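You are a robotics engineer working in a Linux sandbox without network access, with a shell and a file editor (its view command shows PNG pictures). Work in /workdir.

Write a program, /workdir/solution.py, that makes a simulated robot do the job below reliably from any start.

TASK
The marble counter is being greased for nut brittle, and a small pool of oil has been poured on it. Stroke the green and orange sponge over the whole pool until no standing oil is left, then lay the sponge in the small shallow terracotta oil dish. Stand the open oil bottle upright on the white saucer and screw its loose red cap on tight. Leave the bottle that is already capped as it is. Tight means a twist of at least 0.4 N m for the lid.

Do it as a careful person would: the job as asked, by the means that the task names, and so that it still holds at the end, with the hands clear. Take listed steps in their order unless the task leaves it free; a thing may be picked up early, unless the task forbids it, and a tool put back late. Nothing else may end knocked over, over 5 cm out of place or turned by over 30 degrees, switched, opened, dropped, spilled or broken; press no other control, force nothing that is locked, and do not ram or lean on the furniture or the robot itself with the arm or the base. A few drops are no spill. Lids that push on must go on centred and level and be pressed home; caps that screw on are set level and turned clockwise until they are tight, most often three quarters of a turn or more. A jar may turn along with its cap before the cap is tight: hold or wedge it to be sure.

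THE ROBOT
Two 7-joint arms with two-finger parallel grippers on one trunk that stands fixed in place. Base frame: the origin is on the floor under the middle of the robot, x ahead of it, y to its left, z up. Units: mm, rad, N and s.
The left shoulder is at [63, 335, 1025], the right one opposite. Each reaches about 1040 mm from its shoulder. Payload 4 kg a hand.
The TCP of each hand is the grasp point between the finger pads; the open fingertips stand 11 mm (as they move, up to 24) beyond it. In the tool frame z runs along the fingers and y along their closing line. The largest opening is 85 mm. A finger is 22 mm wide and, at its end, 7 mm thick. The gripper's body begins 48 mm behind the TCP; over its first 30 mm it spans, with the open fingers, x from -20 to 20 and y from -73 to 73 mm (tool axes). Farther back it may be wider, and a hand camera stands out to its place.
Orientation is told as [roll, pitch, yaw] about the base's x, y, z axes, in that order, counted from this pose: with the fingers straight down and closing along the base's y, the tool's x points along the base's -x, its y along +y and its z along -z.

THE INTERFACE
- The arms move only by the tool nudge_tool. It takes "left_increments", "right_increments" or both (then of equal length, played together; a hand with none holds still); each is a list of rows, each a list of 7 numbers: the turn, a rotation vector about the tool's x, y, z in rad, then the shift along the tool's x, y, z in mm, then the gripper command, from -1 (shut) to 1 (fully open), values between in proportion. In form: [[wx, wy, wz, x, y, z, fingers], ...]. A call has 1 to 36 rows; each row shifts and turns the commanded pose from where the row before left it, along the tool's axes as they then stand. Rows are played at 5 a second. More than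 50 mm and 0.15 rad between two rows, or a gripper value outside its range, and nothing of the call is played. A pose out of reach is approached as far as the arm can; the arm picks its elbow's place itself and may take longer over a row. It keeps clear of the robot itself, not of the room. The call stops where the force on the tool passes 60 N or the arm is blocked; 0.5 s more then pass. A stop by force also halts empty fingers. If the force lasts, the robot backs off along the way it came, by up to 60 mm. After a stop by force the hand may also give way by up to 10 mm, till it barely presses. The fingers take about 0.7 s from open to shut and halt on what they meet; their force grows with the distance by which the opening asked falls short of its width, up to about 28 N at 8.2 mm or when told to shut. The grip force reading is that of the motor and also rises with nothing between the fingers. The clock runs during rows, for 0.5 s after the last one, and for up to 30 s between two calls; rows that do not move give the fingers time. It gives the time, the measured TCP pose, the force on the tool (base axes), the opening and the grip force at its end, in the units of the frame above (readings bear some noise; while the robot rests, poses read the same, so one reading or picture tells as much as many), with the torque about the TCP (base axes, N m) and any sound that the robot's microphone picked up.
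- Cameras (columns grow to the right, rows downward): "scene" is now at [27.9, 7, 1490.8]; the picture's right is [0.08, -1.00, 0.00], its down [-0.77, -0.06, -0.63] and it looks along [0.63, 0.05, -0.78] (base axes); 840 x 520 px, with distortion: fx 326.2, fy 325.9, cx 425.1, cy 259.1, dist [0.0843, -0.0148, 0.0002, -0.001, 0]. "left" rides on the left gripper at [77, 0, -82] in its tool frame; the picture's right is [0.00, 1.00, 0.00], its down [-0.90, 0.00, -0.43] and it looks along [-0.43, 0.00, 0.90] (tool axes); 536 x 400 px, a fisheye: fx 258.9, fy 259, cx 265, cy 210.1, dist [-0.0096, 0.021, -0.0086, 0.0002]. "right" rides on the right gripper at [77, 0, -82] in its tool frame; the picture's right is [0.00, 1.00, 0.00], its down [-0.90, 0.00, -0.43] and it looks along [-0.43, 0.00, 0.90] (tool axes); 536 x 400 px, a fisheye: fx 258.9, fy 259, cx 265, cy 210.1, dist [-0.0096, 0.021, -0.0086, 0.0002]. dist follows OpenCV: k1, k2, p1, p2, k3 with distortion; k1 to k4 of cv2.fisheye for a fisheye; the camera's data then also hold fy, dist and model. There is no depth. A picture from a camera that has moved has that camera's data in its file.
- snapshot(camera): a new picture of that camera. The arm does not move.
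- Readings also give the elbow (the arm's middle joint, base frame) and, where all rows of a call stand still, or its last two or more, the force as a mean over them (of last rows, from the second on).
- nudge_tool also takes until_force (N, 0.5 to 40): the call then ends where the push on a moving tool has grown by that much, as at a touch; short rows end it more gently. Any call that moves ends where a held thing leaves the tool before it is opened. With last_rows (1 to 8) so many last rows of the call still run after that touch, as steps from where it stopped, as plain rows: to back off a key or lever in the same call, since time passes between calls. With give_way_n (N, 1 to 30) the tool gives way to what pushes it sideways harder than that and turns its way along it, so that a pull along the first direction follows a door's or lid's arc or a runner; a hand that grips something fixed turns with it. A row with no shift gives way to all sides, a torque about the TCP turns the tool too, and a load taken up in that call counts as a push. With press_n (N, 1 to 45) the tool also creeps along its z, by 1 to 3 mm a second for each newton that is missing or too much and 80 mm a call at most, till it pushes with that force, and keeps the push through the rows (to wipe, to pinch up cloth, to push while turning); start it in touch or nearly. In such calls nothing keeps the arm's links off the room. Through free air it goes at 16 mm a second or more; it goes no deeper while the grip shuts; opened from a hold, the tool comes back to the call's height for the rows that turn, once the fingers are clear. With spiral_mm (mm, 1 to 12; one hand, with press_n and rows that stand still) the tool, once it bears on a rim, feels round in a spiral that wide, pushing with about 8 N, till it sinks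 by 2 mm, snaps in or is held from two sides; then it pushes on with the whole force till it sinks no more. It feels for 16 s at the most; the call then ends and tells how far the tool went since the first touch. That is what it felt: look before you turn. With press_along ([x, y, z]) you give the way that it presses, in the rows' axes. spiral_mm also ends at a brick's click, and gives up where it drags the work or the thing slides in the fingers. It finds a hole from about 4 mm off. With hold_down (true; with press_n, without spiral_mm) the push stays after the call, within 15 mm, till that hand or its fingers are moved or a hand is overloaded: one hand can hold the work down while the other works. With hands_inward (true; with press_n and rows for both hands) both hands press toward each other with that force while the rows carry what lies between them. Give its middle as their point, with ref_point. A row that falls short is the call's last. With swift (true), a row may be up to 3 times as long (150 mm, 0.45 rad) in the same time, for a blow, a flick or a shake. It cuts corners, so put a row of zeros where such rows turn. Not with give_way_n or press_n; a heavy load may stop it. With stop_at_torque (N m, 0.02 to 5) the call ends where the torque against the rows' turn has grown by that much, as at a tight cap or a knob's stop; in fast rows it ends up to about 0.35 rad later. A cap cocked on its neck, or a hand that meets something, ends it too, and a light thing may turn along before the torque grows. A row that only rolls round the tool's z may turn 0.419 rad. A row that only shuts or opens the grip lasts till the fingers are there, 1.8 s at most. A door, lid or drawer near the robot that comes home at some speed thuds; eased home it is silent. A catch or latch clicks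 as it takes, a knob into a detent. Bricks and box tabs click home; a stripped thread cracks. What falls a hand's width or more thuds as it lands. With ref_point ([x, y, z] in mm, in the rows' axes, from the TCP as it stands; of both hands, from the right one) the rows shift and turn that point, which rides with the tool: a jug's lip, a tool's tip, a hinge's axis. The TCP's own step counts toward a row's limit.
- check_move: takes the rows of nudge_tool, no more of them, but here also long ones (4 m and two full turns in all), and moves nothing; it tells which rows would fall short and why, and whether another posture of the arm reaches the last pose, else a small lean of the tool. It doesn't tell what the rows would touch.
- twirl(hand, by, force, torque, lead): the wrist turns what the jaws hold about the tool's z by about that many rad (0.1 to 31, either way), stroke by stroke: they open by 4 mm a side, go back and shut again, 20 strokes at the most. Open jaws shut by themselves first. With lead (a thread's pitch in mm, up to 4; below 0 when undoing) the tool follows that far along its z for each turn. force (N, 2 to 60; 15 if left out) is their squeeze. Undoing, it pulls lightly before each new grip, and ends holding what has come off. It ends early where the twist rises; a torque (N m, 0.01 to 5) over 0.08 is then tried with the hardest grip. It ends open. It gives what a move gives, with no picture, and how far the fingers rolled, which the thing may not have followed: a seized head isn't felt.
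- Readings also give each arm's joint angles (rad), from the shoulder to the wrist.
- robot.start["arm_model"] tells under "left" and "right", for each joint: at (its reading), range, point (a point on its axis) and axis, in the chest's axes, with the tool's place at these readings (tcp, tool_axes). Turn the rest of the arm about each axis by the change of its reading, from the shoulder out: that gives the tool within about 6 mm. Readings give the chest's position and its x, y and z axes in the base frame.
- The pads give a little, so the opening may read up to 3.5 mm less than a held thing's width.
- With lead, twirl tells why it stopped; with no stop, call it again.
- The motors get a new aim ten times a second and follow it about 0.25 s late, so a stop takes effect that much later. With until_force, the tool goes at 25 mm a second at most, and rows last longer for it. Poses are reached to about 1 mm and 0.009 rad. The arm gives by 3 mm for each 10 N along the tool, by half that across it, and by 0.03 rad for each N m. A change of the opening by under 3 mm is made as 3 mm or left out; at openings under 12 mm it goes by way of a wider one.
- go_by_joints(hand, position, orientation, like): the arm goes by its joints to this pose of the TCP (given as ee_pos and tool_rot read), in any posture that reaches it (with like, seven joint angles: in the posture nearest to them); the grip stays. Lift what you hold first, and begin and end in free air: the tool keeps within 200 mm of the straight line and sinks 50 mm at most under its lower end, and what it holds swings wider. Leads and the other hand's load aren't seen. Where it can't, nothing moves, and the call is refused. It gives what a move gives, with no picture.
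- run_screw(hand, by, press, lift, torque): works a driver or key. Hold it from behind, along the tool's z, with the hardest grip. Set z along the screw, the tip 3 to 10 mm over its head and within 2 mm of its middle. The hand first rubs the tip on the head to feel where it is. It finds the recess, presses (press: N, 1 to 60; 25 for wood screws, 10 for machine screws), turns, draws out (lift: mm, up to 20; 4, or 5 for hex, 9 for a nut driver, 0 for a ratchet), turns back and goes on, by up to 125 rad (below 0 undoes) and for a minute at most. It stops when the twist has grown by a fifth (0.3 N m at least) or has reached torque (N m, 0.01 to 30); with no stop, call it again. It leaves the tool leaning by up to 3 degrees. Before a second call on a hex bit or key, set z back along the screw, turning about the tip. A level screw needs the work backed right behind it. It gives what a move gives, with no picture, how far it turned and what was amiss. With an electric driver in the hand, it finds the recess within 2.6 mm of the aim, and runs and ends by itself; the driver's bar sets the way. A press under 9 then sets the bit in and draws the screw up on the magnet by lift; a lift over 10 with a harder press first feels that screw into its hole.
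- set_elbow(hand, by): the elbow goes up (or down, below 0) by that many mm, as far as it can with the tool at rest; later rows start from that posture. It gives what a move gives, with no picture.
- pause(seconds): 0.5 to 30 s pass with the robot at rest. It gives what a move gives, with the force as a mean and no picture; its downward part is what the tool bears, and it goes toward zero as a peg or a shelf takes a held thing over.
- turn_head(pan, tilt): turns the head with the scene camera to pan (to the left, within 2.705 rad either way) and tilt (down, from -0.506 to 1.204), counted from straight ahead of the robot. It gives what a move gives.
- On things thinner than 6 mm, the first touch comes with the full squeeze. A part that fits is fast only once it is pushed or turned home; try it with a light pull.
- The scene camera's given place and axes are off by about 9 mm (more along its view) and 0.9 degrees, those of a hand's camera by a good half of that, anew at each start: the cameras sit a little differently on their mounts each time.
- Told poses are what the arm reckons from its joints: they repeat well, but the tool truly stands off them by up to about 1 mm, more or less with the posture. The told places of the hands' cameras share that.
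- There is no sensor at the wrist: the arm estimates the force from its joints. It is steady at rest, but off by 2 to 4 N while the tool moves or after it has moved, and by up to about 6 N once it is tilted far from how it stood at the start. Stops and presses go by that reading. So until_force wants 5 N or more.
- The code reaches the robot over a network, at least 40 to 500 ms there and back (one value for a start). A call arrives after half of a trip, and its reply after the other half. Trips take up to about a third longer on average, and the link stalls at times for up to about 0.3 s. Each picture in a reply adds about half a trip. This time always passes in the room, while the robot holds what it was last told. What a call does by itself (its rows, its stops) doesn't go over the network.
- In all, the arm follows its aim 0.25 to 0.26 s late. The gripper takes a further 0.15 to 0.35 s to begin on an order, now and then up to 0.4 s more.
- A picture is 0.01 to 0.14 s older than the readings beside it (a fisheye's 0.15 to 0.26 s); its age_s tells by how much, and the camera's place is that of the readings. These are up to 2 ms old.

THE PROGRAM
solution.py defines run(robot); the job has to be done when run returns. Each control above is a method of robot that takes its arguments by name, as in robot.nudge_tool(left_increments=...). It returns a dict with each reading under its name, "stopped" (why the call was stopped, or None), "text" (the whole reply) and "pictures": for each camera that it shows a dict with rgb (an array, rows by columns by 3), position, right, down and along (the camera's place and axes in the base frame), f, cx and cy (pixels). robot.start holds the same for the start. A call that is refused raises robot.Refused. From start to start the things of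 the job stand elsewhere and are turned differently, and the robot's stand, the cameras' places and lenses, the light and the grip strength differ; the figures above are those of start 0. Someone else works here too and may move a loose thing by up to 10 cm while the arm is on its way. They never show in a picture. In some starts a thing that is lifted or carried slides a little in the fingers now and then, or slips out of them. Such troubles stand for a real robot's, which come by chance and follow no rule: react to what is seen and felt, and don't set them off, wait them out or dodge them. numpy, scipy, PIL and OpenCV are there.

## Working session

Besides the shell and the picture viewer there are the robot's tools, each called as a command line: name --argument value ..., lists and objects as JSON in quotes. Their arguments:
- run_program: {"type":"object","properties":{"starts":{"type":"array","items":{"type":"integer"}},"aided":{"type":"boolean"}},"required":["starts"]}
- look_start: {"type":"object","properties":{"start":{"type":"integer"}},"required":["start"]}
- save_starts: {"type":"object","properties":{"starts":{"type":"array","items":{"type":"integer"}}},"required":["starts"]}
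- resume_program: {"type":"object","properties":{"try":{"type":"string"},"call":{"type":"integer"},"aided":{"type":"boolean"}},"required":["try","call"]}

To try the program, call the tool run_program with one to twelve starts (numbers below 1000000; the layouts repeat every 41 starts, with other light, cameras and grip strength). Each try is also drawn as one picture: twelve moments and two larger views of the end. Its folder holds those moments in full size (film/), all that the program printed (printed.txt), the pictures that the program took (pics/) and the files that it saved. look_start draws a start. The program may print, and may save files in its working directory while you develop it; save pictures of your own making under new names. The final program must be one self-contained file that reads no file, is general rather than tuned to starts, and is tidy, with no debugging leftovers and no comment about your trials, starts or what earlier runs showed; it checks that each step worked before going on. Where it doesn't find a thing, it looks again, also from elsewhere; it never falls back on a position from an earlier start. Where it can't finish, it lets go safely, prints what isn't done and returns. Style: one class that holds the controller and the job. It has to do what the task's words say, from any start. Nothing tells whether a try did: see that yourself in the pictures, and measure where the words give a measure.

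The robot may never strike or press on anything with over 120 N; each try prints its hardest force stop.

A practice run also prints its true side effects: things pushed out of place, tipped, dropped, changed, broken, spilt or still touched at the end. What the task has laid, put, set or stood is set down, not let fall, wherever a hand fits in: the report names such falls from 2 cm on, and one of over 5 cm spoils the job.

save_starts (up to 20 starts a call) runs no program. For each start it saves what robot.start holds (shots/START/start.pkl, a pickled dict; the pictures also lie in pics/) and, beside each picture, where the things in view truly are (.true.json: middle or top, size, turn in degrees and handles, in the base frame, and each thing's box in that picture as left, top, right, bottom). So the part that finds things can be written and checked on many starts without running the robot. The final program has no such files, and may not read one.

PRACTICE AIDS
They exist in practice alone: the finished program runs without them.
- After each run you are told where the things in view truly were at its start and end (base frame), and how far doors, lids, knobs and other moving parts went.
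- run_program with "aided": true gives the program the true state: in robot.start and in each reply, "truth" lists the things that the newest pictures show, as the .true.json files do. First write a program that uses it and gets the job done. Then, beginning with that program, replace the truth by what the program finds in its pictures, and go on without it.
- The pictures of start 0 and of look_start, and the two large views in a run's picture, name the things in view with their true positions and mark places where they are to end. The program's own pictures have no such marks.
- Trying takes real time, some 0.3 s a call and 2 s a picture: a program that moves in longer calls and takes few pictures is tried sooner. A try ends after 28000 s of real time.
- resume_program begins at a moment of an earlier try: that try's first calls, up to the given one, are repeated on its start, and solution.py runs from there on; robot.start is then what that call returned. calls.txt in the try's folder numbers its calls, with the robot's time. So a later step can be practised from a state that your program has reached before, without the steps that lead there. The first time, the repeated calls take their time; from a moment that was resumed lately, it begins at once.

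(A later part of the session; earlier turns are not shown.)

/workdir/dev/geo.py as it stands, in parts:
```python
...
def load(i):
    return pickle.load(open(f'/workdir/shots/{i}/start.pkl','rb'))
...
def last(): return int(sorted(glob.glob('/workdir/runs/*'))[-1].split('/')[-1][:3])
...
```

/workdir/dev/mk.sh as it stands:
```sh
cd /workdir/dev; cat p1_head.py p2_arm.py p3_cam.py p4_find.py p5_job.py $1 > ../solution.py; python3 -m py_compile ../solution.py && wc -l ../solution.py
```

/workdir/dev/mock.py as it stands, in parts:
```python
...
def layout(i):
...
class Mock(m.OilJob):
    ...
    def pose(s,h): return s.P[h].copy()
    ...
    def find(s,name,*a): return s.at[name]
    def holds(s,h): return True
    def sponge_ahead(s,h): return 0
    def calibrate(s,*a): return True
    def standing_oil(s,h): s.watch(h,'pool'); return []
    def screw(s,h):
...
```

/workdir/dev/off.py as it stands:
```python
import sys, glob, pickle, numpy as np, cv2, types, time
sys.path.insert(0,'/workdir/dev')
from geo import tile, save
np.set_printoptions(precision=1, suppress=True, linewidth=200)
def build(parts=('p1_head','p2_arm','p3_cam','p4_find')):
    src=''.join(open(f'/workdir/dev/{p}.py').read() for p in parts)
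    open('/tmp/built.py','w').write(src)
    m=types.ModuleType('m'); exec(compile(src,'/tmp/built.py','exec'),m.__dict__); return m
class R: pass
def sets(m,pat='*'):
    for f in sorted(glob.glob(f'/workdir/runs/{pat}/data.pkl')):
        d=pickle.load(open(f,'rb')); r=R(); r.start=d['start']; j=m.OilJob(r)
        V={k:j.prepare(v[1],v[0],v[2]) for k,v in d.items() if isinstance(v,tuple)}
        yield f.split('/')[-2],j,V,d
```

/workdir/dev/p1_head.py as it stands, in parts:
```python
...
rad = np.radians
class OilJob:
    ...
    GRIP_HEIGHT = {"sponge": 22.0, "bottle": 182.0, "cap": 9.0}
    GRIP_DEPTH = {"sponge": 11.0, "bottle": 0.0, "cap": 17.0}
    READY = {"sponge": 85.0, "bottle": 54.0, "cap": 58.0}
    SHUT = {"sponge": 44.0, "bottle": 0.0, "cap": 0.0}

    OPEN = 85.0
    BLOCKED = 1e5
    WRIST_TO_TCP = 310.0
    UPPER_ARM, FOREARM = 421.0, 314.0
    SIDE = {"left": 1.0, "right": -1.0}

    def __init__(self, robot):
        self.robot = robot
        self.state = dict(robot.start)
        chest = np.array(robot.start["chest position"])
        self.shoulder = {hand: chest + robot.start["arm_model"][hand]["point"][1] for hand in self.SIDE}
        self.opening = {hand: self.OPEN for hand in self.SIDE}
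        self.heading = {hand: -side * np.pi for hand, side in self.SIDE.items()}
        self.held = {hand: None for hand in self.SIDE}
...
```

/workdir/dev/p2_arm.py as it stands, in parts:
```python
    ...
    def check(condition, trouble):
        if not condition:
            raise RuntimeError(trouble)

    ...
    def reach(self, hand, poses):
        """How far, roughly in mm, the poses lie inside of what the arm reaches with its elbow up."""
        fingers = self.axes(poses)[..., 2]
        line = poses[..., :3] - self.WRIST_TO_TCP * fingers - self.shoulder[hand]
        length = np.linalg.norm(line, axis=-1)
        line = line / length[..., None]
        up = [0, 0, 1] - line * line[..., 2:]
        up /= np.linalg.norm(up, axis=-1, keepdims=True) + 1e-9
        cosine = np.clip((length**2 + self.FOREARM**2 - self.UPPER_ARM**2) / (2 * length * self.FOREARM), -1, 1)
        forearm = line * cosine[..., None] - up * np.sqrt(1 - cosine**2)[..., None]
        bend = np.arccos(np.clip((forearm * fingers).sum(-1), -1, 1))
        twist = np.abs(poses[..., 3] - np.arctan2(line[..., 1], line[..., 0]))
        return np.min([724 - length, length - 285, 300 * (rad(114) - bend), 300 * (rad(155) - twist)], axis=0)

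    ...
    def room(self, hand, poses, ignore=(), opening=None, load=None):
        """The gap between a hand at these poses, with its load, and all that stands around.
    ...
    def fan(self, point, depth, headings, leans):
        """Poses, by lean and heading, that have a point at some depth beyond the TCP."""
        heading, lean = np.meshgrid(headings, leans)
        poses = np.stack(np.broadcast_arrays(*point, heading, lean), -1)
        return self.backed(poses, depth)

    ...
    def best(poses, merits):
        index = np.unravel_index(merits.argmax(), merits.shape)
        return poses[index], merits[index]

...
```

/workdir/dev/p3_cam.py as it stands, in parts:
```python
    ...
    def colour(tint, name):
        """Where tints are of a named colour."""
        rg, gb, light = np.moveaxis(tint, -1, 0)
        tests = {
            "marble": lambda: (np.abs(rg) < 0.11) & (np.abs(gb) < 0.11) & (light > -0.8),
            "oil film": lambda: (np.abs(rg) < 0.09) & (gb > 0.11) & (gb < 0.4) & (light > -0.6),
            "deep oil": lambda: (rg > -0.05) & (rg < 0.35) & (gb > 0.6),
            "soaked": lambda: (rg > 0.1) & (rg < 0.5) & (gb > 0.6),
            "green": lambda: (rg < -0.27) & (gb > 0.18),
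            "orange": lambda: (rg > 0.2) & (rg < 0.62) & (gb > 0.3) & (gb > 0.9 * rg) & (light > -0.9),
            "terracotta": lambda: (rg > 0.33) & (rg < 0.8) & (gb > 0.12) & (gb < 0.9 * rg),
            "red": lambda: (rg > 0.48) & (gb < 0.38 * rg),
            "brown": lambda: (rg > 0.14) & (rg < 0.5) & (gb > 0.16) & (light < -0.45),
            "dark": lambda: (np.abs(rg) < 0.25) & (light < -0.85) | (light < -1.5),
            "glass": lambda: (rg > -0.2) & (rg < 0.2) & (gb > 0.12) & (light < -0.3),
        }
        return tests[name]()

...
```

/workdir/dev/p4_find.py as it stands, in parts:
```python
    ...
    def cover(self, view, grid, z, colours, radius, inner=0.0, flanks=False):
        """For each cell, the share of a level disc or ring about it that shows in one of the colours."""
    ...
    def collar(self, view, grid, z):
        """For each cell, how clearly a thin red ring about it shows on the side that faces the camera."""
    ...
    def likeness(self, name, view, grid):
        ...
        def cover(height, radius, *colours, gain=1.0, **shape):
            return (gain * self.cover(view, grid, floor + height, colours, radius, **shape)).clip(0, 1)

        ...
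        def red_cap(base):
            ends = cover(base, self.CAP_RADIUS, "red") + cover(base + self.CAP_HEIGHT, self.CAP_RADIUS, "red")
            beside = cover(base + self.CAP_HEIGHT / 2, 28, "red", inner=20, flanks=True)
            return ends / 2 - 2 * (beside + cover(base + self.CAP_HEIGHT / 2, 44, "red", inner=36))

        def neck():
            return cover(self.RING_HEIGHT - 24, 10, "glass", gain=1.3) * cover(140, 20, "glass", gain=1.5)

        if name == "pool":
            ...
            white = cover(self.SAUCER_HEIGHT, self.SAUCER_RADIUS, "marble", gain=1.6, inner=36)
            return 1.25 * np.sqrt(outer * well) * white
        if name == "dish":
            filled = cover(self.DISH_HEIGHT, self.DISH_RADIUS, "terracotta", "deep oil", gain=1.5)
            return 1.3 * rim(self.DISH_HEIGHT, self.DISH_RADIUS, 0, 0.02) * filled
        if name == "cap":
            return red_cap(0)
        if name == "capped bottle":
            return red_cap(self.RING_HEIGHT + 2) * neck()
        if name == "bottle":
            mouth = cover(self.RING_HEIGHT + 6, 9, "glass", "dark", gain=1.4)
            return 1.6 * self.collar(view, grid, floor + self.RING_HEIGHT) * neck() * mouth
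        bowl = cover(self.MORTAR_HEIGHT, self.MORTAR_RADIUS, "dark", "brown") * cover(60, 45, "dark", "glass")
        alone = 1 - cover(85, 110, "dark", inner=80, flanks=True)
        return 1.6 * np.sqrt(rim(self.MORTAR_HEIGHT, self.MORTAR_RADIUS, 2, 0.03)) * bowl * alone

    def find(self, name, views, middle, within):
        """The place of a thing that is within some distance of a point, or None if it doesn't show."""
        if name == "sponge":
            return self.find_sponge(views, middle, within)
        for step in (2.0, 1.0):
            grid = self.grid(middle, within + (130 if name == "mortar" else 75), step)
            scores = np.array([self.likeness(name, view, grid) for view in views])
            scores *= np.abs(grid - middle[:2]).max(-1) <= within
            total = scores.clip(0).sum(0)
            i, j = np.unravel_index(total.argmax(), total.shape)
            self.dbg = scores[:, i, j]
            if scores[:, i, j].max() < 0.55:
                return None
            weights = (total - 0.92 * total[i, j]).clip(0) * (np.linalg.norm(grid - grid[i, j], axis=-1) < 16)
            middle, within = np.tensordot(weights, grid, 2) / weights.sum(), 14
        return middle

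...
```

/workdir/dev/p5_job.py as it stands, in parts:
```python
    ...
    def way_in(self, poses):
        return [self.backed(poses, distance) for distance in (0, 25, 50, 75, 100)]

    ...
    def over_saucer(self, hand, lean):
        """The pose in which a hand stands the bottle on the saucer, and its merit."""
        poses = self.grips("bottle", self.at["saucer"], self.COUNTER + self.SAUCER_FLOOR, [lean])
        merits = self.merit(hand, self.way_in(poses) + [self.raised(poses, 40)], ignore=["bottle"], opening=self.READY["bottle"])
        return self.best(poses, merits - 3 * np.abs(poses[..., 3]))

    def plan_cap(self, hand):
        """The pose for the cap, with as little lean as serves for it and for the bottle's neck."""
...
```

View /tmp/a.png

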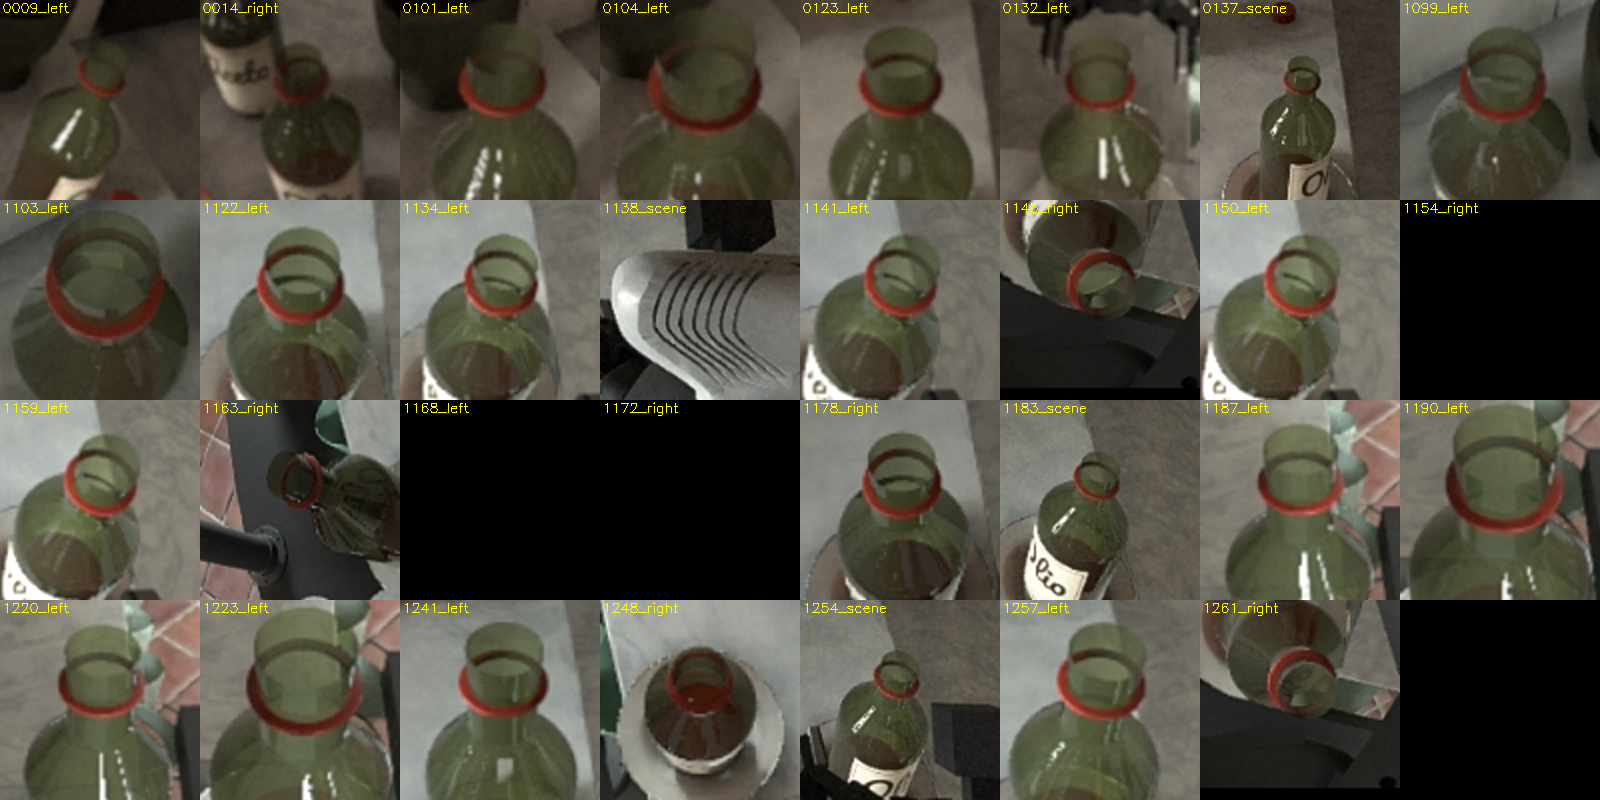

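```bash
cd /workdir/dev; python3 - <<'E'
import re
s=open('p4_find.py').read()
s=s.replace('''        def neck():
            return cover(self.RING_HEIGHT - 24, 10, "glass", gain=1.3) * cover(140, 20, "glass", gain=1.5)
''','''        def shoulder():
            return cover(140, 22, "glass", "brown", gain=1.6)
''')
s=s.replace('''red_cap(self.RING_HEIGHT + 2) * neck()''','''red_cap(self.RING_HEIGHT + 2) * shoulder() * cover(self.RING_HEIGHT - 24, 10, "glass", gain=1.3)''')
s=s.replace('''            mouth = cover(self.RING_HEIGHT + 6, 9, "glass", "dark", gain=1.4)
            return 1.6 * self.collar(view, grid, floor + self.RING_HEIGHT) * neck() * mouth
''','''            return 1.3 * self.collar(view, grid, floor + self.RING_HEIGHT) * np.sqrt(shoulder())
''')
open('p4_find.py','w').write(s)
s=open('p3_cam.py').read()
s=s.replace('''"glass": lambda: (rg > -0.2) & (rg < 0.2) & (gb > 0.12) & (light < -0.3),''','''"glass": lambda: (rg > -0.25) & (rg < 0.2) & (gb > 0.12) & (light < 0.1),''')
open('p3_cam.py','w').write(s)
E
export OMP_NUM_THREADS=1; python3 ring.py | cut -c1-12,40-; python3 ev.py bottle "capped bottle" mortar
```

```text
0009_left px43 collar 0.68 false 0.31 err [ 3. -3.] neck 0.89 sh 0.85 mouth 1.00 score 0.88 false 0.39
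0014_right p 52 collar 0.69 false 0.30 err [1. 1.] neck 0.49 sh 0.80 mouth 0.94 score 0.89 false 0.35
0101_left px48 collar 0.79 false 0.31 err [-1. -1.] neck 0.65 sh 0.83 mouth 1.00 score 1.02 false 0.41
0104_left px55 collar 0.81 false 0.29 err [-1. -1.] neck 0.61 sh 0.80 mouth 1.00 score 1.05 false 0.38
0123_left px47 collar 0.75 false 0.42 err [-1.  1.] neck 0.71 sh 0.90 mouth 0.97 score 0.98 false 0.32
0132_left px51 collar 0.73 false 0.29 err [-1. -1.] neck 0.61 sh 0.76 mouth 1.00 score 0.95 false 0.21
0137_scene p 45 collar 0.59 false 0.41 err [ 1. -1.] neck 0.82 sh 0.94 mouth 1.00 score 0.76 false 0.20
1099_left px62 collar 0.79 false 0.38 err [-1. -1.] neck 0.56 sh 0.75 mouth 1.00 score 1.03 false 0.23
1103_left px71 collar 0.82 false 0.23 err [-1. -1.] neck 0.56 sh 0.68 mouth 1.00 score 1.07 false 0.19
1122_left px63 collar 0.78 false 0.45 err [-1. -1.] neck 0.60 sh 0.73 mouth 1.00 score 1.01 false 0.23
1134_left px61 collar 0.76 false 0.39 err [ 1. -1.] neck 0.58 sh 0.76 mouth 1.00 score 0.99 false 0.17
1138_scene p 53 collar 0.05 false 0.27 err [ 5. -1.] neck 0.00 sh 0.00 mouth 0.05 score 0.00 false 0.17
1141_left px61 collar 0.80 false 0.33 err [ 1. -1.] neck 0.53 sh 0.77 mouth 1.00 score 1.04 false 0.20
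1145_right p 70 collar 0.79 false 0.24 err [-1. -1.] neck 0.62 sh 0.63 mouth 0.98 score 1.03 false 0.29
1150_left px61 collar 0.79 false 0.33 err [ 1. -1.] neck 0.54 sh 0.77 mouth 1.00 score 1.02 false 0.18
1154_right p 44 collar 0.00 false 0.00 err [3. 3.] neck 0.00 sh 0.00 mouth 0.00 score 0.00 false 0.00
1159_left px61 collar 0.79 false 0.33 err [ 1. -1.] neck 0.54 sh 0.77 mouth 1.00 score 1.03 false 0.19
1163_right p 47 collar 0.00 false 0.18 err [5. 3.] neck 0.00 sh 0.00 mouth -0.00 score 0.00 false 0.00
1168_left px37 collar 0.00 false 0.00 err [-215. -215.] neck 0.00 sh 0.00 mouth 0.00 score 0.00 false 0.00
1172_right p 37 collar 0.00 false 0.00 err [-215. -215.] neck 0.00 sh 0.00 mouth 0.00 score 0.00 false 0.00
1178_right p 60 collar 0.82 false 0.48 err [-1. -1.] neck 0.61 sh 0.74 mouth 1.00 score 1.07 false 0.24
1183_scene p 53 collar 0.70 false 0.30 err [1. 3.] neck 0.58 sh 0.84 mouth 1.00 score 0.92 false 0.20
1187_left px47 collar 0.78 false 0.31 err [-1. -1.] neck 0.68 sh 0.87 mouth 1.00 score 1.01 false 0.19
1190_left px55 collar 0.79 false 0.33 err [-1.  1.] neck 0.62 sh 0.78 mouth 1.00 score 1.03 false 0.26
1220_left px47 collar 0.75 false 0.33 err [-1.  1.] neck 0.72 sh 0.90 mouth 1.00 score 0.97 false 0.18
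1223_left px55 collar 0.78 false 0.36 err [-1.  1.] neck 0.64 sh 0.78 mouth 1.00 score 1.01 false 0.24
1241_left px48 collar 0.82 false 0.48 err [ 1. -1.] neck 0.63 sh 0.89 mouth 0.96 score 1.06 false 0.29
1248_right p 75 collar 0.61 false 0.25 err [-1.  1.] neck 0.20 sh 0.24 mouth 0.72 score 0.77 false 0.23
1254_scene p 53 collar 0.69 false 0.32 err [1. 3.] neck 0.58 sh 0.85 mouth 1.00 score 0.90 false 0.23
1257_left px51 collar 0.81 false 0.42 err [ 1. -1.] neck 0.62 sh 0.86 mouth 0.99 score 1.05 false 0.18
1261_right p 70 collar 0.58 false 0.27 err [-1. -1.] neck 0.33 sh 0.42 mouth 0.44 score 0.66 false 0.20
bottle [(0.61, '6', 'leftfar', [594, 186]), (0.6, '17', 'right2', [594, 0]), (0.54, '17', 'leftfar', [650, 112]), (0.5, '9', 'right2', [536, 2])]
   0  None(0.48) |  -1.1, -5.1(0.77 0.39) |   1.3, -1.5(0.92) |   0.1, -0.4(0.88) |   0.7, -1.0(0.90 0.86)
   1  None(0.37) |   9.1, -4.6(0.73 0.04) |   1.3,  0.4(0.73) |  -1.9,  0.3(0.63) |   0.1,  0.2(0.70 0.56)
   17 None(0.45) |  -3.7, -0.4(0.75 0.11) |  -0.1, -0.4(0.80) |   1.5,  1.7(0.86) |   0.6,  0.5(0.74 0.83)
   6  None(0.45) |   3.7, -0.5(0.97 0.00) |   0.5, -1.7(0.98) |   1.9,  1.8(0.88) |   1.3, -0.1(0.85 0.81)
   8  None(0.45) |   6.0, -7.0(0.92 0.12) |   2.5, -0.1(0.96) |  -0.6, -0.8(0.80) |   1.2, -0.5(0.91 0.73)
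   9  None(0.39) |   4.4, -8.5(0.70 0.03) |  -1.1,  0.7(0.71) | None(0.44) | None(0.54 0.38)
capped bottle [(0.15, '17', 'rightfar', [798, -102]), (0.14, '8', 'leftfar', [796, -34]), (0.11, '6', 'leftfar', [732, 118]), (0.11, '17', 'leftfar', [814, -84])]
   0  -27.5, -9.1(0.71) |  -1.9, -2.1(0.94 0.78) |  -0.9,  1.1(0.95) |  -1.8, -1.1(0.84) |  -1.0,  0.6(0.95 0.83)
   1   -5.1,  9.5(0.78) |  -3.7, -3.5(0.75 0.70) |  -1.3,  0.8(0.97) |  -2.3, -0.2(0.91) |  -1.5,  0.6(0.97 0.91)
   17  51.2, -3.3(0.90) |  -1.7, -2.4(0.95 0.70) |   0.2,  0.6(0.96) |  -2.4,  1.7(0.85) |  -1.3,  1.3(0.96 0.82)
   6   16.8, 11.7(0.74) |   1.7,  0.0(0.89 0.53) |  -1.1, -0.5(0.96) |   1.6,  2.1(0.87) |  -0.6, -0.1(0.95 0.86)
   8   17.8,  6.0(0.82) |   2.7, -0.5(0.90 0.76) |   0.2,  1.8(0.97) |  -2.7, -1.3(0.84) |  -0.3,  1.4(0.97 0.82)
   9  -21.7, 10.3(0.81) |  -5.6, -2.3(0.79 0.55) |  -1.9,  0.9(0.97) |   4.1,  1.2(0.69) |  -0.5,  0.3(0.96 0.65)
mortar [(0.59, '0', 'leftfar', [902, -208]), (0.5, '17', 'scene', [1058, -398]), (0.49, '0', 'scene', [834, -14]), (0.48, '1', 'scene', [870, -400])]
   0  -33.4, -4.3(1.03) |  -2.6, -5.4(0.85 0.79) |   2.0, -1.1(0.87) |  -3.7, -1.5(1.11) |  -0.7, -1.0(0.83 1.10)
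   1    6.9,  6.6(1.03) |   6.0, -5.1(0.91 0.43) |   5.0, -2.3(1.06) |   0.9, -1.7(0.82) |   2.9, -1.5(1.03 0.80)
   17  51.0, -8.5(1.04) |  -2.9, -4.6(0.90 0.53) |  -0.4, -2.6(0.90) |   0.5,  0.8(0.86) |  -0.7, -1.0(0.89 0.84)
   6   20.8,  5.4(1.20) |  13.8, -1.3(0.56 1.13) |   1.1, -2.3(0.95) |   0.2, -0.1(1.12) |   0.4, -0.9(0.94 1.12)
   8   17.7,  2.9(1.14) |  10.6,  2.7(0.38 1.08) |   5.1, -1.7(0.83) |  -1.7, -1.7(1.11) |   3.5, -1.3(0.82 1.04)
   9  -26.5, 12.7(1.05) |   0.8,  4.5(0.45 1.06) |   2.4, -1.0(1.06) |   1.5, -1.3(1.09) |   2.1, -1.1(1.06 1.08)
```

```bash
cd /workdir/runs; ls 015_start1/film; python3 -c "
import pickle
s=pickle.load(open('/workdir/shots/0/start.pkl','rb'))
print([k for k in s]); print(s['arm_model']['left']); print(s['text'][:1500])"
```

```text
00_0s.png
01_50s.png
02_91s.png
03_164s.png
04_223s.png
05_330s.png
06_410s.png
07_501s.png
08_562s.png
09_649s.png
10_714s.png
11_788s.png
['stopped', 'text', 'time', 'left_ee_pos', 'left_tool_rot', 'left_ft_force', 'left_torque', 'left_grip_width', 'left_grip_force', 'left_joint angles', 'left_elbow', 'right_ee_pos', 'right_tool_rot', 'right_ft_force', 'right_torque', 'right_grip_width', 'right_grip_force', 'right_joint angles', 'right_elbow', 'chest position', 'chest axes', 'head pan, tilt', 'pictures', 'arm_model']
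{'at': [0.53459, -0.00087, 0.05672, 1.23849, 0.0, 1.90433, 2.6639], 'range': [[-3.05433, 3.05433], [-2.19911, 2.19911], [-3.05433, 3.05433], [0.03491, 2.53073], [-3.05433, 3.05433], [-2.04204, 2.04204], [-3.05433, 3.05433]], 'point': [[60.0, 330.0, -128.4], [62.7, 334.6, 0.0], [65.8, 340.2, 210.4], [62.7, 334.6, 420.8], [234.7, 238.4, 488.9], [323.5, 192.2, 523.6], [323.4, 192.1, 356.1]], 'axis': [[0.0, 0.0, -1.0], [0.5095, 0.8605, 0.0], [-0.0007, 0.0004, 1.0], [0.4599, 0.888, 0.0], [0.8392, -0.4346, 0.3271], [0.4599, 0.888, 0.0], [-0.0002, 0.0001, -1.0]], 'slides': [False, False, False, False, False, False, False], 'tcp': [323.4, 192.1, 214.1], 'tool_axes': [[-1.0, 0.0002, 0.0002], [0.0002, 1.0, 0.0001], [-0.0002, 0.0001, -1.0]]}
time: 0.0
left_ee_pos: [323.5, 192.0, 1239.0]
left_tool_rot: [0.0, 0.0, 0.0]
left_ft_force: [0.0, 0.0, 0.0]
left_torque: [0.0, 0.0, 0.0]
left_grip_width: 85.1
left_grip_force: 0.1
left_joint angles: [0.534, 0.0, 0.056, 1.239, 0.0, 1.904, 2.663]
left_elbow: [63.0, 335.1, 1446.1]
right_ee_pos: [354.7, -125.1, 1266.5]
right_tool_rot: [0.0, 0.0, -0.002]
right_ft_force: [0.0, 0.0, 0.0]
right_torque: [0.0, 0.0, 0.0]
right_grip_width: 85.1
right_grip_force: 0.1
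right_joint angles: [0.492, 0.188, -0.161, 0.932, 0.033, 2.023, 2.505]
right_elbow: [131.0, -298.0, 1438.1]
chest position: [-0.0, 0.0, 1024.7]
chest axes: [[1.0, -0.0002, 0.0], [0.0002, 1.0, 0.0], [0.0, 0.0, 1.0]]
head pan, tilt: [0.084, 0.888]
```

View /workdir/runs/015_start1/film.png

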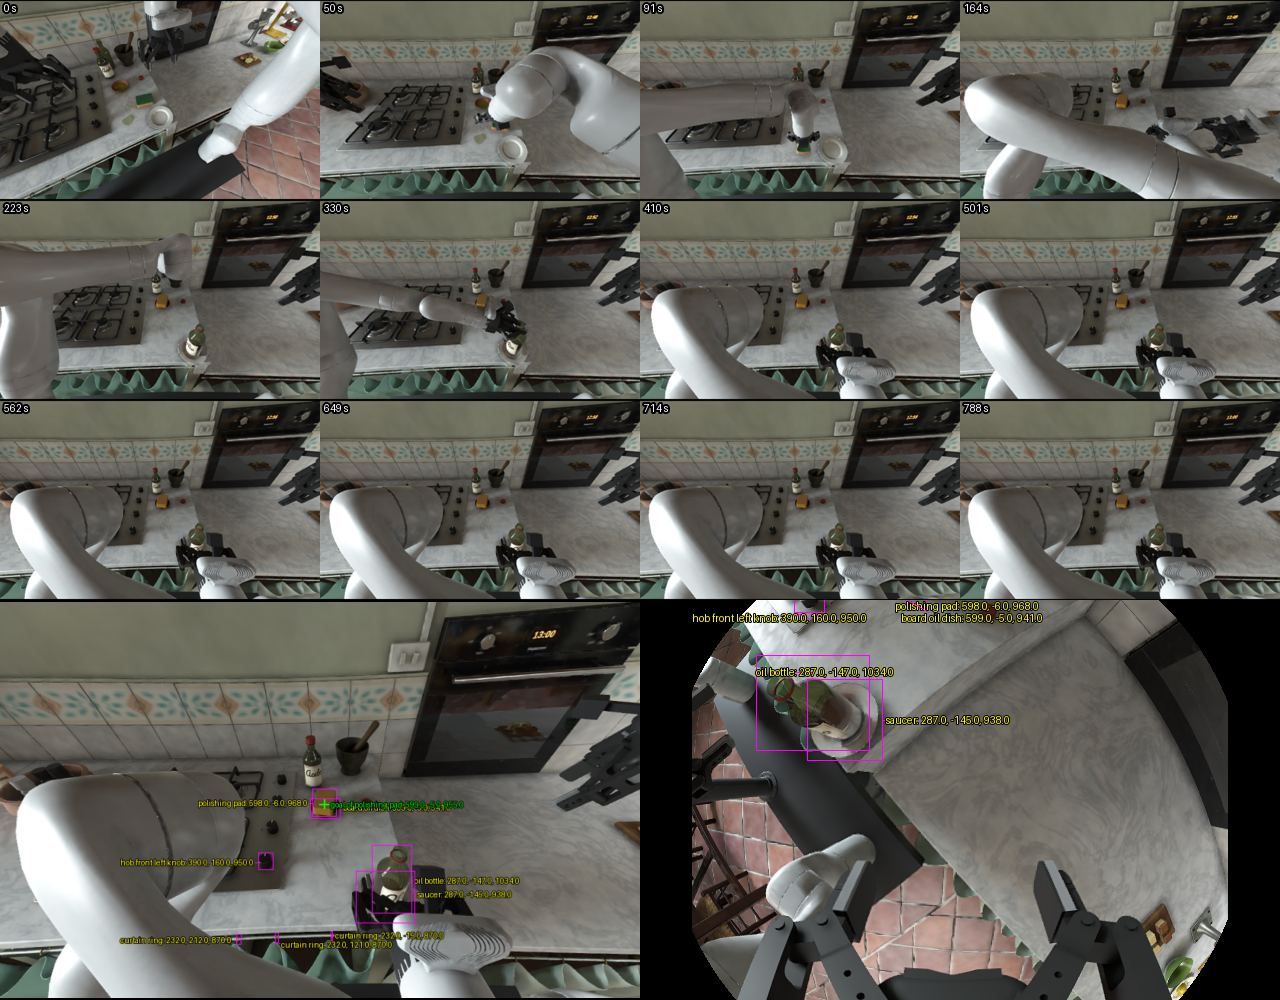

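```bash
cd /workdir/runs; for d in 012* 013* 014* 015*; do echo $d $(stat -c %y $d/solution.py | cut -c12-19) $(stat -c %y $d/film.png | cut -c12-19) $(tail -1 $d/calls.txt); done; ls -la --time-style=full-iso 015_start0/pics | head -20 | cut -c30-
```

```text
012_start0 07:10:33 00:00:00 37 59.0 s nudge_tool
012_start1 07:09:50 00:00:00 37 56.4 s nudge_tool
012_start17 07:09:50 00:00:00 37 57.4 s nudge_tool
012_start6 07:09:50 00:00:00 37 61.2 s nudge_tool
012_start8 07:10:30 00:00:00 37 64.4 s nudge_tool
012_start9 07:09:50 00:00:00 37 58.6 s nudge_tool
013_start0 07:39:39 00:00:00 231 440.3 s nudge_tool
014_start0 08:20:56 00:00:00 262 403.0 s snapshot
015_start0 08:49:40 00:00:00 302 520.0 s snapshot
015_start1 08:49:54 00:00:00 581 787.8 s nudge_tool

96 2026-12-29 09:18:22.556303707 +0000 .
96 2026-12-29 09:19:15.369757991 +0000 ..
71 1970-01-01 00:00:00.000000000 +0000 000_left.json
38 1970-01-01 00:00:00.000000000 +0000 000_left.png
71 1970-01-01 00:00:00.000000000 +0000 000_right.json
01 1970-01-01 00:00:00.000000000 +0000 000_right.png
70 1970-01-01 00:00:00.000000000 +0000 000_scene.json
75 1970-01-01 00:00:00.000000000 +0000 000_scene.png
67 1970-01-01 00:00:00.000000000 +0000 006_scene.json
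49 1970-01-01 00:00:00.000000000 +0000 006_scene.png
75 1970-01-01 00:00:00.000000000 +0000 009_left.json
12 1970-01-01 00:00:00.000000000 +0000 009_left.png
75 1970-01-01 00:00:00.000000000 +0000 014_right.json
74 1970-01-01 00:00:00.000000000 +0000 014_right.png
74 1970-01-01 00:00:00.000000000 +0000 019_left.json
38 1970-01-01 00:00:00.000000000 +0000 019_left.png
74 1970-01-01 00:00:00.000000000 +0000 023_left.json
24 1970-01-01 00:00:00.000000000 +0000 023_left.png
76 1970-01-01 00:00:00.000000000 +0000 027_left.json
```

```bash
cd /workdir/dev; python3 - <<'E'
s=open('p2_arm.py').read()
s=s.replace('''        length = np.linalg.norm(line, axis=-1)
        line = line / length[..., None]
''','''        length, shoulder, level = np.linalg.norm(line, axis=-1), self.shoulder[hand][:2], line[..., :2]
        nearest = (-(level @ shoulder) / (level**2).sum(-1)).clip(0, 1)
        to_mast = np.linalg.norm(shoulder + nearest[..., None] * level, axis=-1) - self.MAST_RADIUS
        line = line / length[..., None]
''')
s=s.replace('''        return np.min([724 - length, length - 285, 300 * (rad(114) - bend), 300 * (rad(155) - twist)], axis=0)''','''        return np.min([724 - length, length - 285, 300 * (rad(114) - bend), 300 * (rad(155) - twist), to_mast], axis=0)''')
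s=s.replace('''                return True
        return False
''','''                return True
        self.check(np.linalg.norm(self.pose(hand)[:3] - last[:3]) < 10, f"the {hand} hand fell short of its aim")
        return False
''')
open('p2_arm.py','w').write(s)
s=open('p1_head.py').read()
s=s.replace('''    UPPER_ARM, FOREARM = 421.0, 314.0
''','''    UPPER_ARM, FOREARM = 421.0, 314.0
    MAST_RADIUS = 120.0
''')
open('p1_head.py','w').write(s)
s=open('p5_job.py').read()
s=s.replace('''        return self.best(poses, merits - 3 * np.abs(poses[..., 3]))

    def plan_cap''','''        return self.best(poses, merits - 3 * np.abs(poses[..., 3] + self.SIDE[hand] * rad(55)))

    def plan_cap''')
open('p5_job.py','w').write(s)
s=open('p4_find.py').read()
s=s.replace('''            return 1.3 * self.collar(view, grid, floor + self.RING_HEIGHT) * np.sqrt(shoulder())
''','''            mouth = cover(self.RING_HEIGHT + 9, 9, "glass", "dark", gain=1.5)
            return 1.35 * self.collar(view, grid, floor + self.RING_HEIGHT) * np.sqrt(shoulder() * mouth)
''')
s=s.replace("total = scores.clip(0).sum(0)","total = (scores.clip(0) ** 2).sum(0)").replace("(total - 0.92 * total[i, j])","(total - 0.85 * total[i, j])")
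open('p4_find.py','w').write(s)
E
export OMP_NUM_THREADS=1; python3 ring.py | cut -c1-12,100- | paste - - -; python3 ev.py bottle; cat > /tmp/h.py <<'E'
import sys; sys.path.insert(0,'/workdir/dev')
from mock import *
at=layout(1); j=Mock(1,at); j.at['bottle']=at['saucer']; j.floor['bottle']=935; j.at['sponge']=np.r_[at['dish'],0]; j.floor['sponge']=950
print(at)
for hand in j.SIDE:
    hs=-j.SIDE[hand]*np.radians(np.arange(30,141,10)); poses=j.fan((*j.at['bottle'],1001),0,hs,np.radians([80]))
    st=np.array(j.way_in(poses)); print(hand,'room',j.room(hand,st,ignore=['bottle','saucer'],opening=85).min(0),'\nreach',j.reach(hand,st)[:,0], j.plan_cap(hand))
E
python3 /tmp/h.py
```

```text
0009_left pxuth 1.00 score 0.91 false 0.41	0014_right pth 0.94 score 0.93 false 0.36	0101_left pxuth 1.00 score 1.06 false 0.42
0104_left pxuth 1.00 score 1.09 false 0.40	0123_left pxuth 0.97 score 1.01 false 0.18	0132_left pxuth 1.00 score 0.98 false 0.18
0137_scene pouth 1.00 score 0.79 false 0.21	1099_left pxuth 1.00 score 1.07 false 0.24	1103_left pxuth 1.00 score 1.11 false 0.18
1122_left pxuth 1.00 score 1.05 false 0.21	1134_left pxuth 1.00 score 1.03 false 0.16	1138_scene pouth 0.05 score 0.00 false 0.10
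1141_left pxuth 1.00 score 1.08 false 0.21	1145_right pouth 0.98 score 1.06 false 0.28	1150_left pxuth 1.00 score 1.06 false 0.19
1154_right pth 0.00 score 0.00 false 0.00	1159_left pxuth 1.00 score 1.06 false 0.20	1163_right pth -0.00 score 0.00 false 0.00
1168_left px0 mouth 0.00 score 0.00 false 0.00	1172_right p00 mouth 0.00 score 0.00 false 0.00	1178_right pouth 1.00 score 1.11 false 0.18
1183_scene pth 1.00 score 0.95 false 0.12	1187_left pxuth 1.00 score 1.05 false 0.11	1190_left pxuth 1.00 score 1.07 false 0.15
1220_left pxuth 1.00 score 1.01 false 0.10	1223_left pxuth 1.00 score 1.05 false 0.16	1241_left pxuth 0.96 score 1.10 false 0.20
1248_right pouth 0.72 score 0.80 false 0.19	1254_scene pth 1.00 score 0.94 false 0.18	1257_left pxuth 0.99 score 1.09 false 0.19
1261_right pouth 0.44 score 0.54 false 0.15		
bottle [(0.62, '17', 'right2', [594, 0]), (0.53, '6', 'leftfar', [594, 186]), (0.51, '17', 'leftfar', [650, 112]), (0.51, '0', 'leftfar', [652, 186])]
   0  None(0.50) |  -0.1, -5.8(0.96 0.23) |   1.3, -1.5(0.95) |   0.1, -0.4(0.91) |   0.7, -1.0(0.94 0.89)
   1  None(0.39) |   9.1, -4.7(0.76 0.02) |   1.3,  0.4(0.76) |  -1.9,  0.3(0.65) |   0.3,  0.2(0.73 0.57)
   17 None(0.47) |  -5.3,  3.8(0.00 0.89) |  -0.1, -0.4(0.83) |   1.5,  1.7(0.90) |   0.6,  0.6(0.77 0.86)
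   6  None(0.47) |   3.0, -1.7(1.00 0.00) |   0.5, -1.7(1.02) |   1.9,  1.8(0.91) |   1.3, -0.2(0.96 0.76)
   8  None(0.46) |   6.4, -7.5(0.99 0.09) |   2.5, -0.1(0.99) |  -0.6, -0.8(0.83) |   1.4, -0.4(0.96 0.73)
   9  None(0.41) |   4.3, -8.7(0.74 0.00) |  -1.1,  0.7(0.73) | None(0.45) |  -0.7,  0.7(0.73 0.17)
{'pool': array([348.,  11.]), 'cap': array([ 620., -150.]), 'capped bottle': array([737.,  36.]), 'mortar': array([ 825., -115.]), 'pestle': array([ 847. , -201. ,   -1.3]), 'dish': array([599.,  -5.]), 'saucer': array([ 287., -145.]), 'bottle': array([830.,  12.]), 'sponge': array([ 423. , -107. ,   -1.7])}
left room [[32.1 22.4 16.3 11.9  9.3  7.6  7.6  7.6  9.3 11.9 16.3 22.4]] 
reach [[ -96.1  -46.2  -35.5  -55.7  -55.5  -34.8    1.3   47.1   97.9  150.8  139.8  102.1]
 [-100.   -44.7  -54.9  -78.9  -78.6  -54.1  -12.5   38.8   94.6  151.9  129.9   90.8]
 [ -82.   -35.7  -73.1 -101.5 -101.2  -72.2  -24.6   32.3   93.   153.9  119.5   79.1]
 [ -59.2  -36.1  -89.8 -123.5 -123.1  -88.8  -34.8   27.6   93.   144.6  108.7   66.9]
 [ -35.4  -44.3 -104.6 -144.5 -144.  -103.4  -42.9   24.9   94.6  134.7   97.5   54.3]] ('left', array([ 616.2, -147.8,  958.3,   -0.5,    0.3]), np.float64(149.97911017697365))
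right room [[201.6 205.3 210.2 216.1 222.8 230.2 235.9 230.2 222.4 210.6 185.8 165.4]] 
reach [[-222.8 -252.8 -224.6 -177.1 -127.6  -78.5  -30.7   15.4   59.4  100.7   77.6   51.3]
 [-210.6 -235.3 -212.2 -166.9 -117.3  -67.2  -18.    29.5   74.9   89.3   62.4   35.2]
 [-193.  -213.1 -194.4 -152.7 -104.1  -53.7   -3.8   44.8   91.4   74.5   46.9   18.9]
 [-172.6 -189.6 -173.8 -135.7  -88.6  -38.5   11.9   61.3   86.8   59.4   31.     2.1]
 [-259.1 -165.4 -151.7 -116.7  -71.2  -21.7   28.8   78.7   71.8   43.8   14.8  -15. ]] ('right', array([ 620., -150.,  956.,    0.,    0.]), np.float64(187.91007278587605))
```

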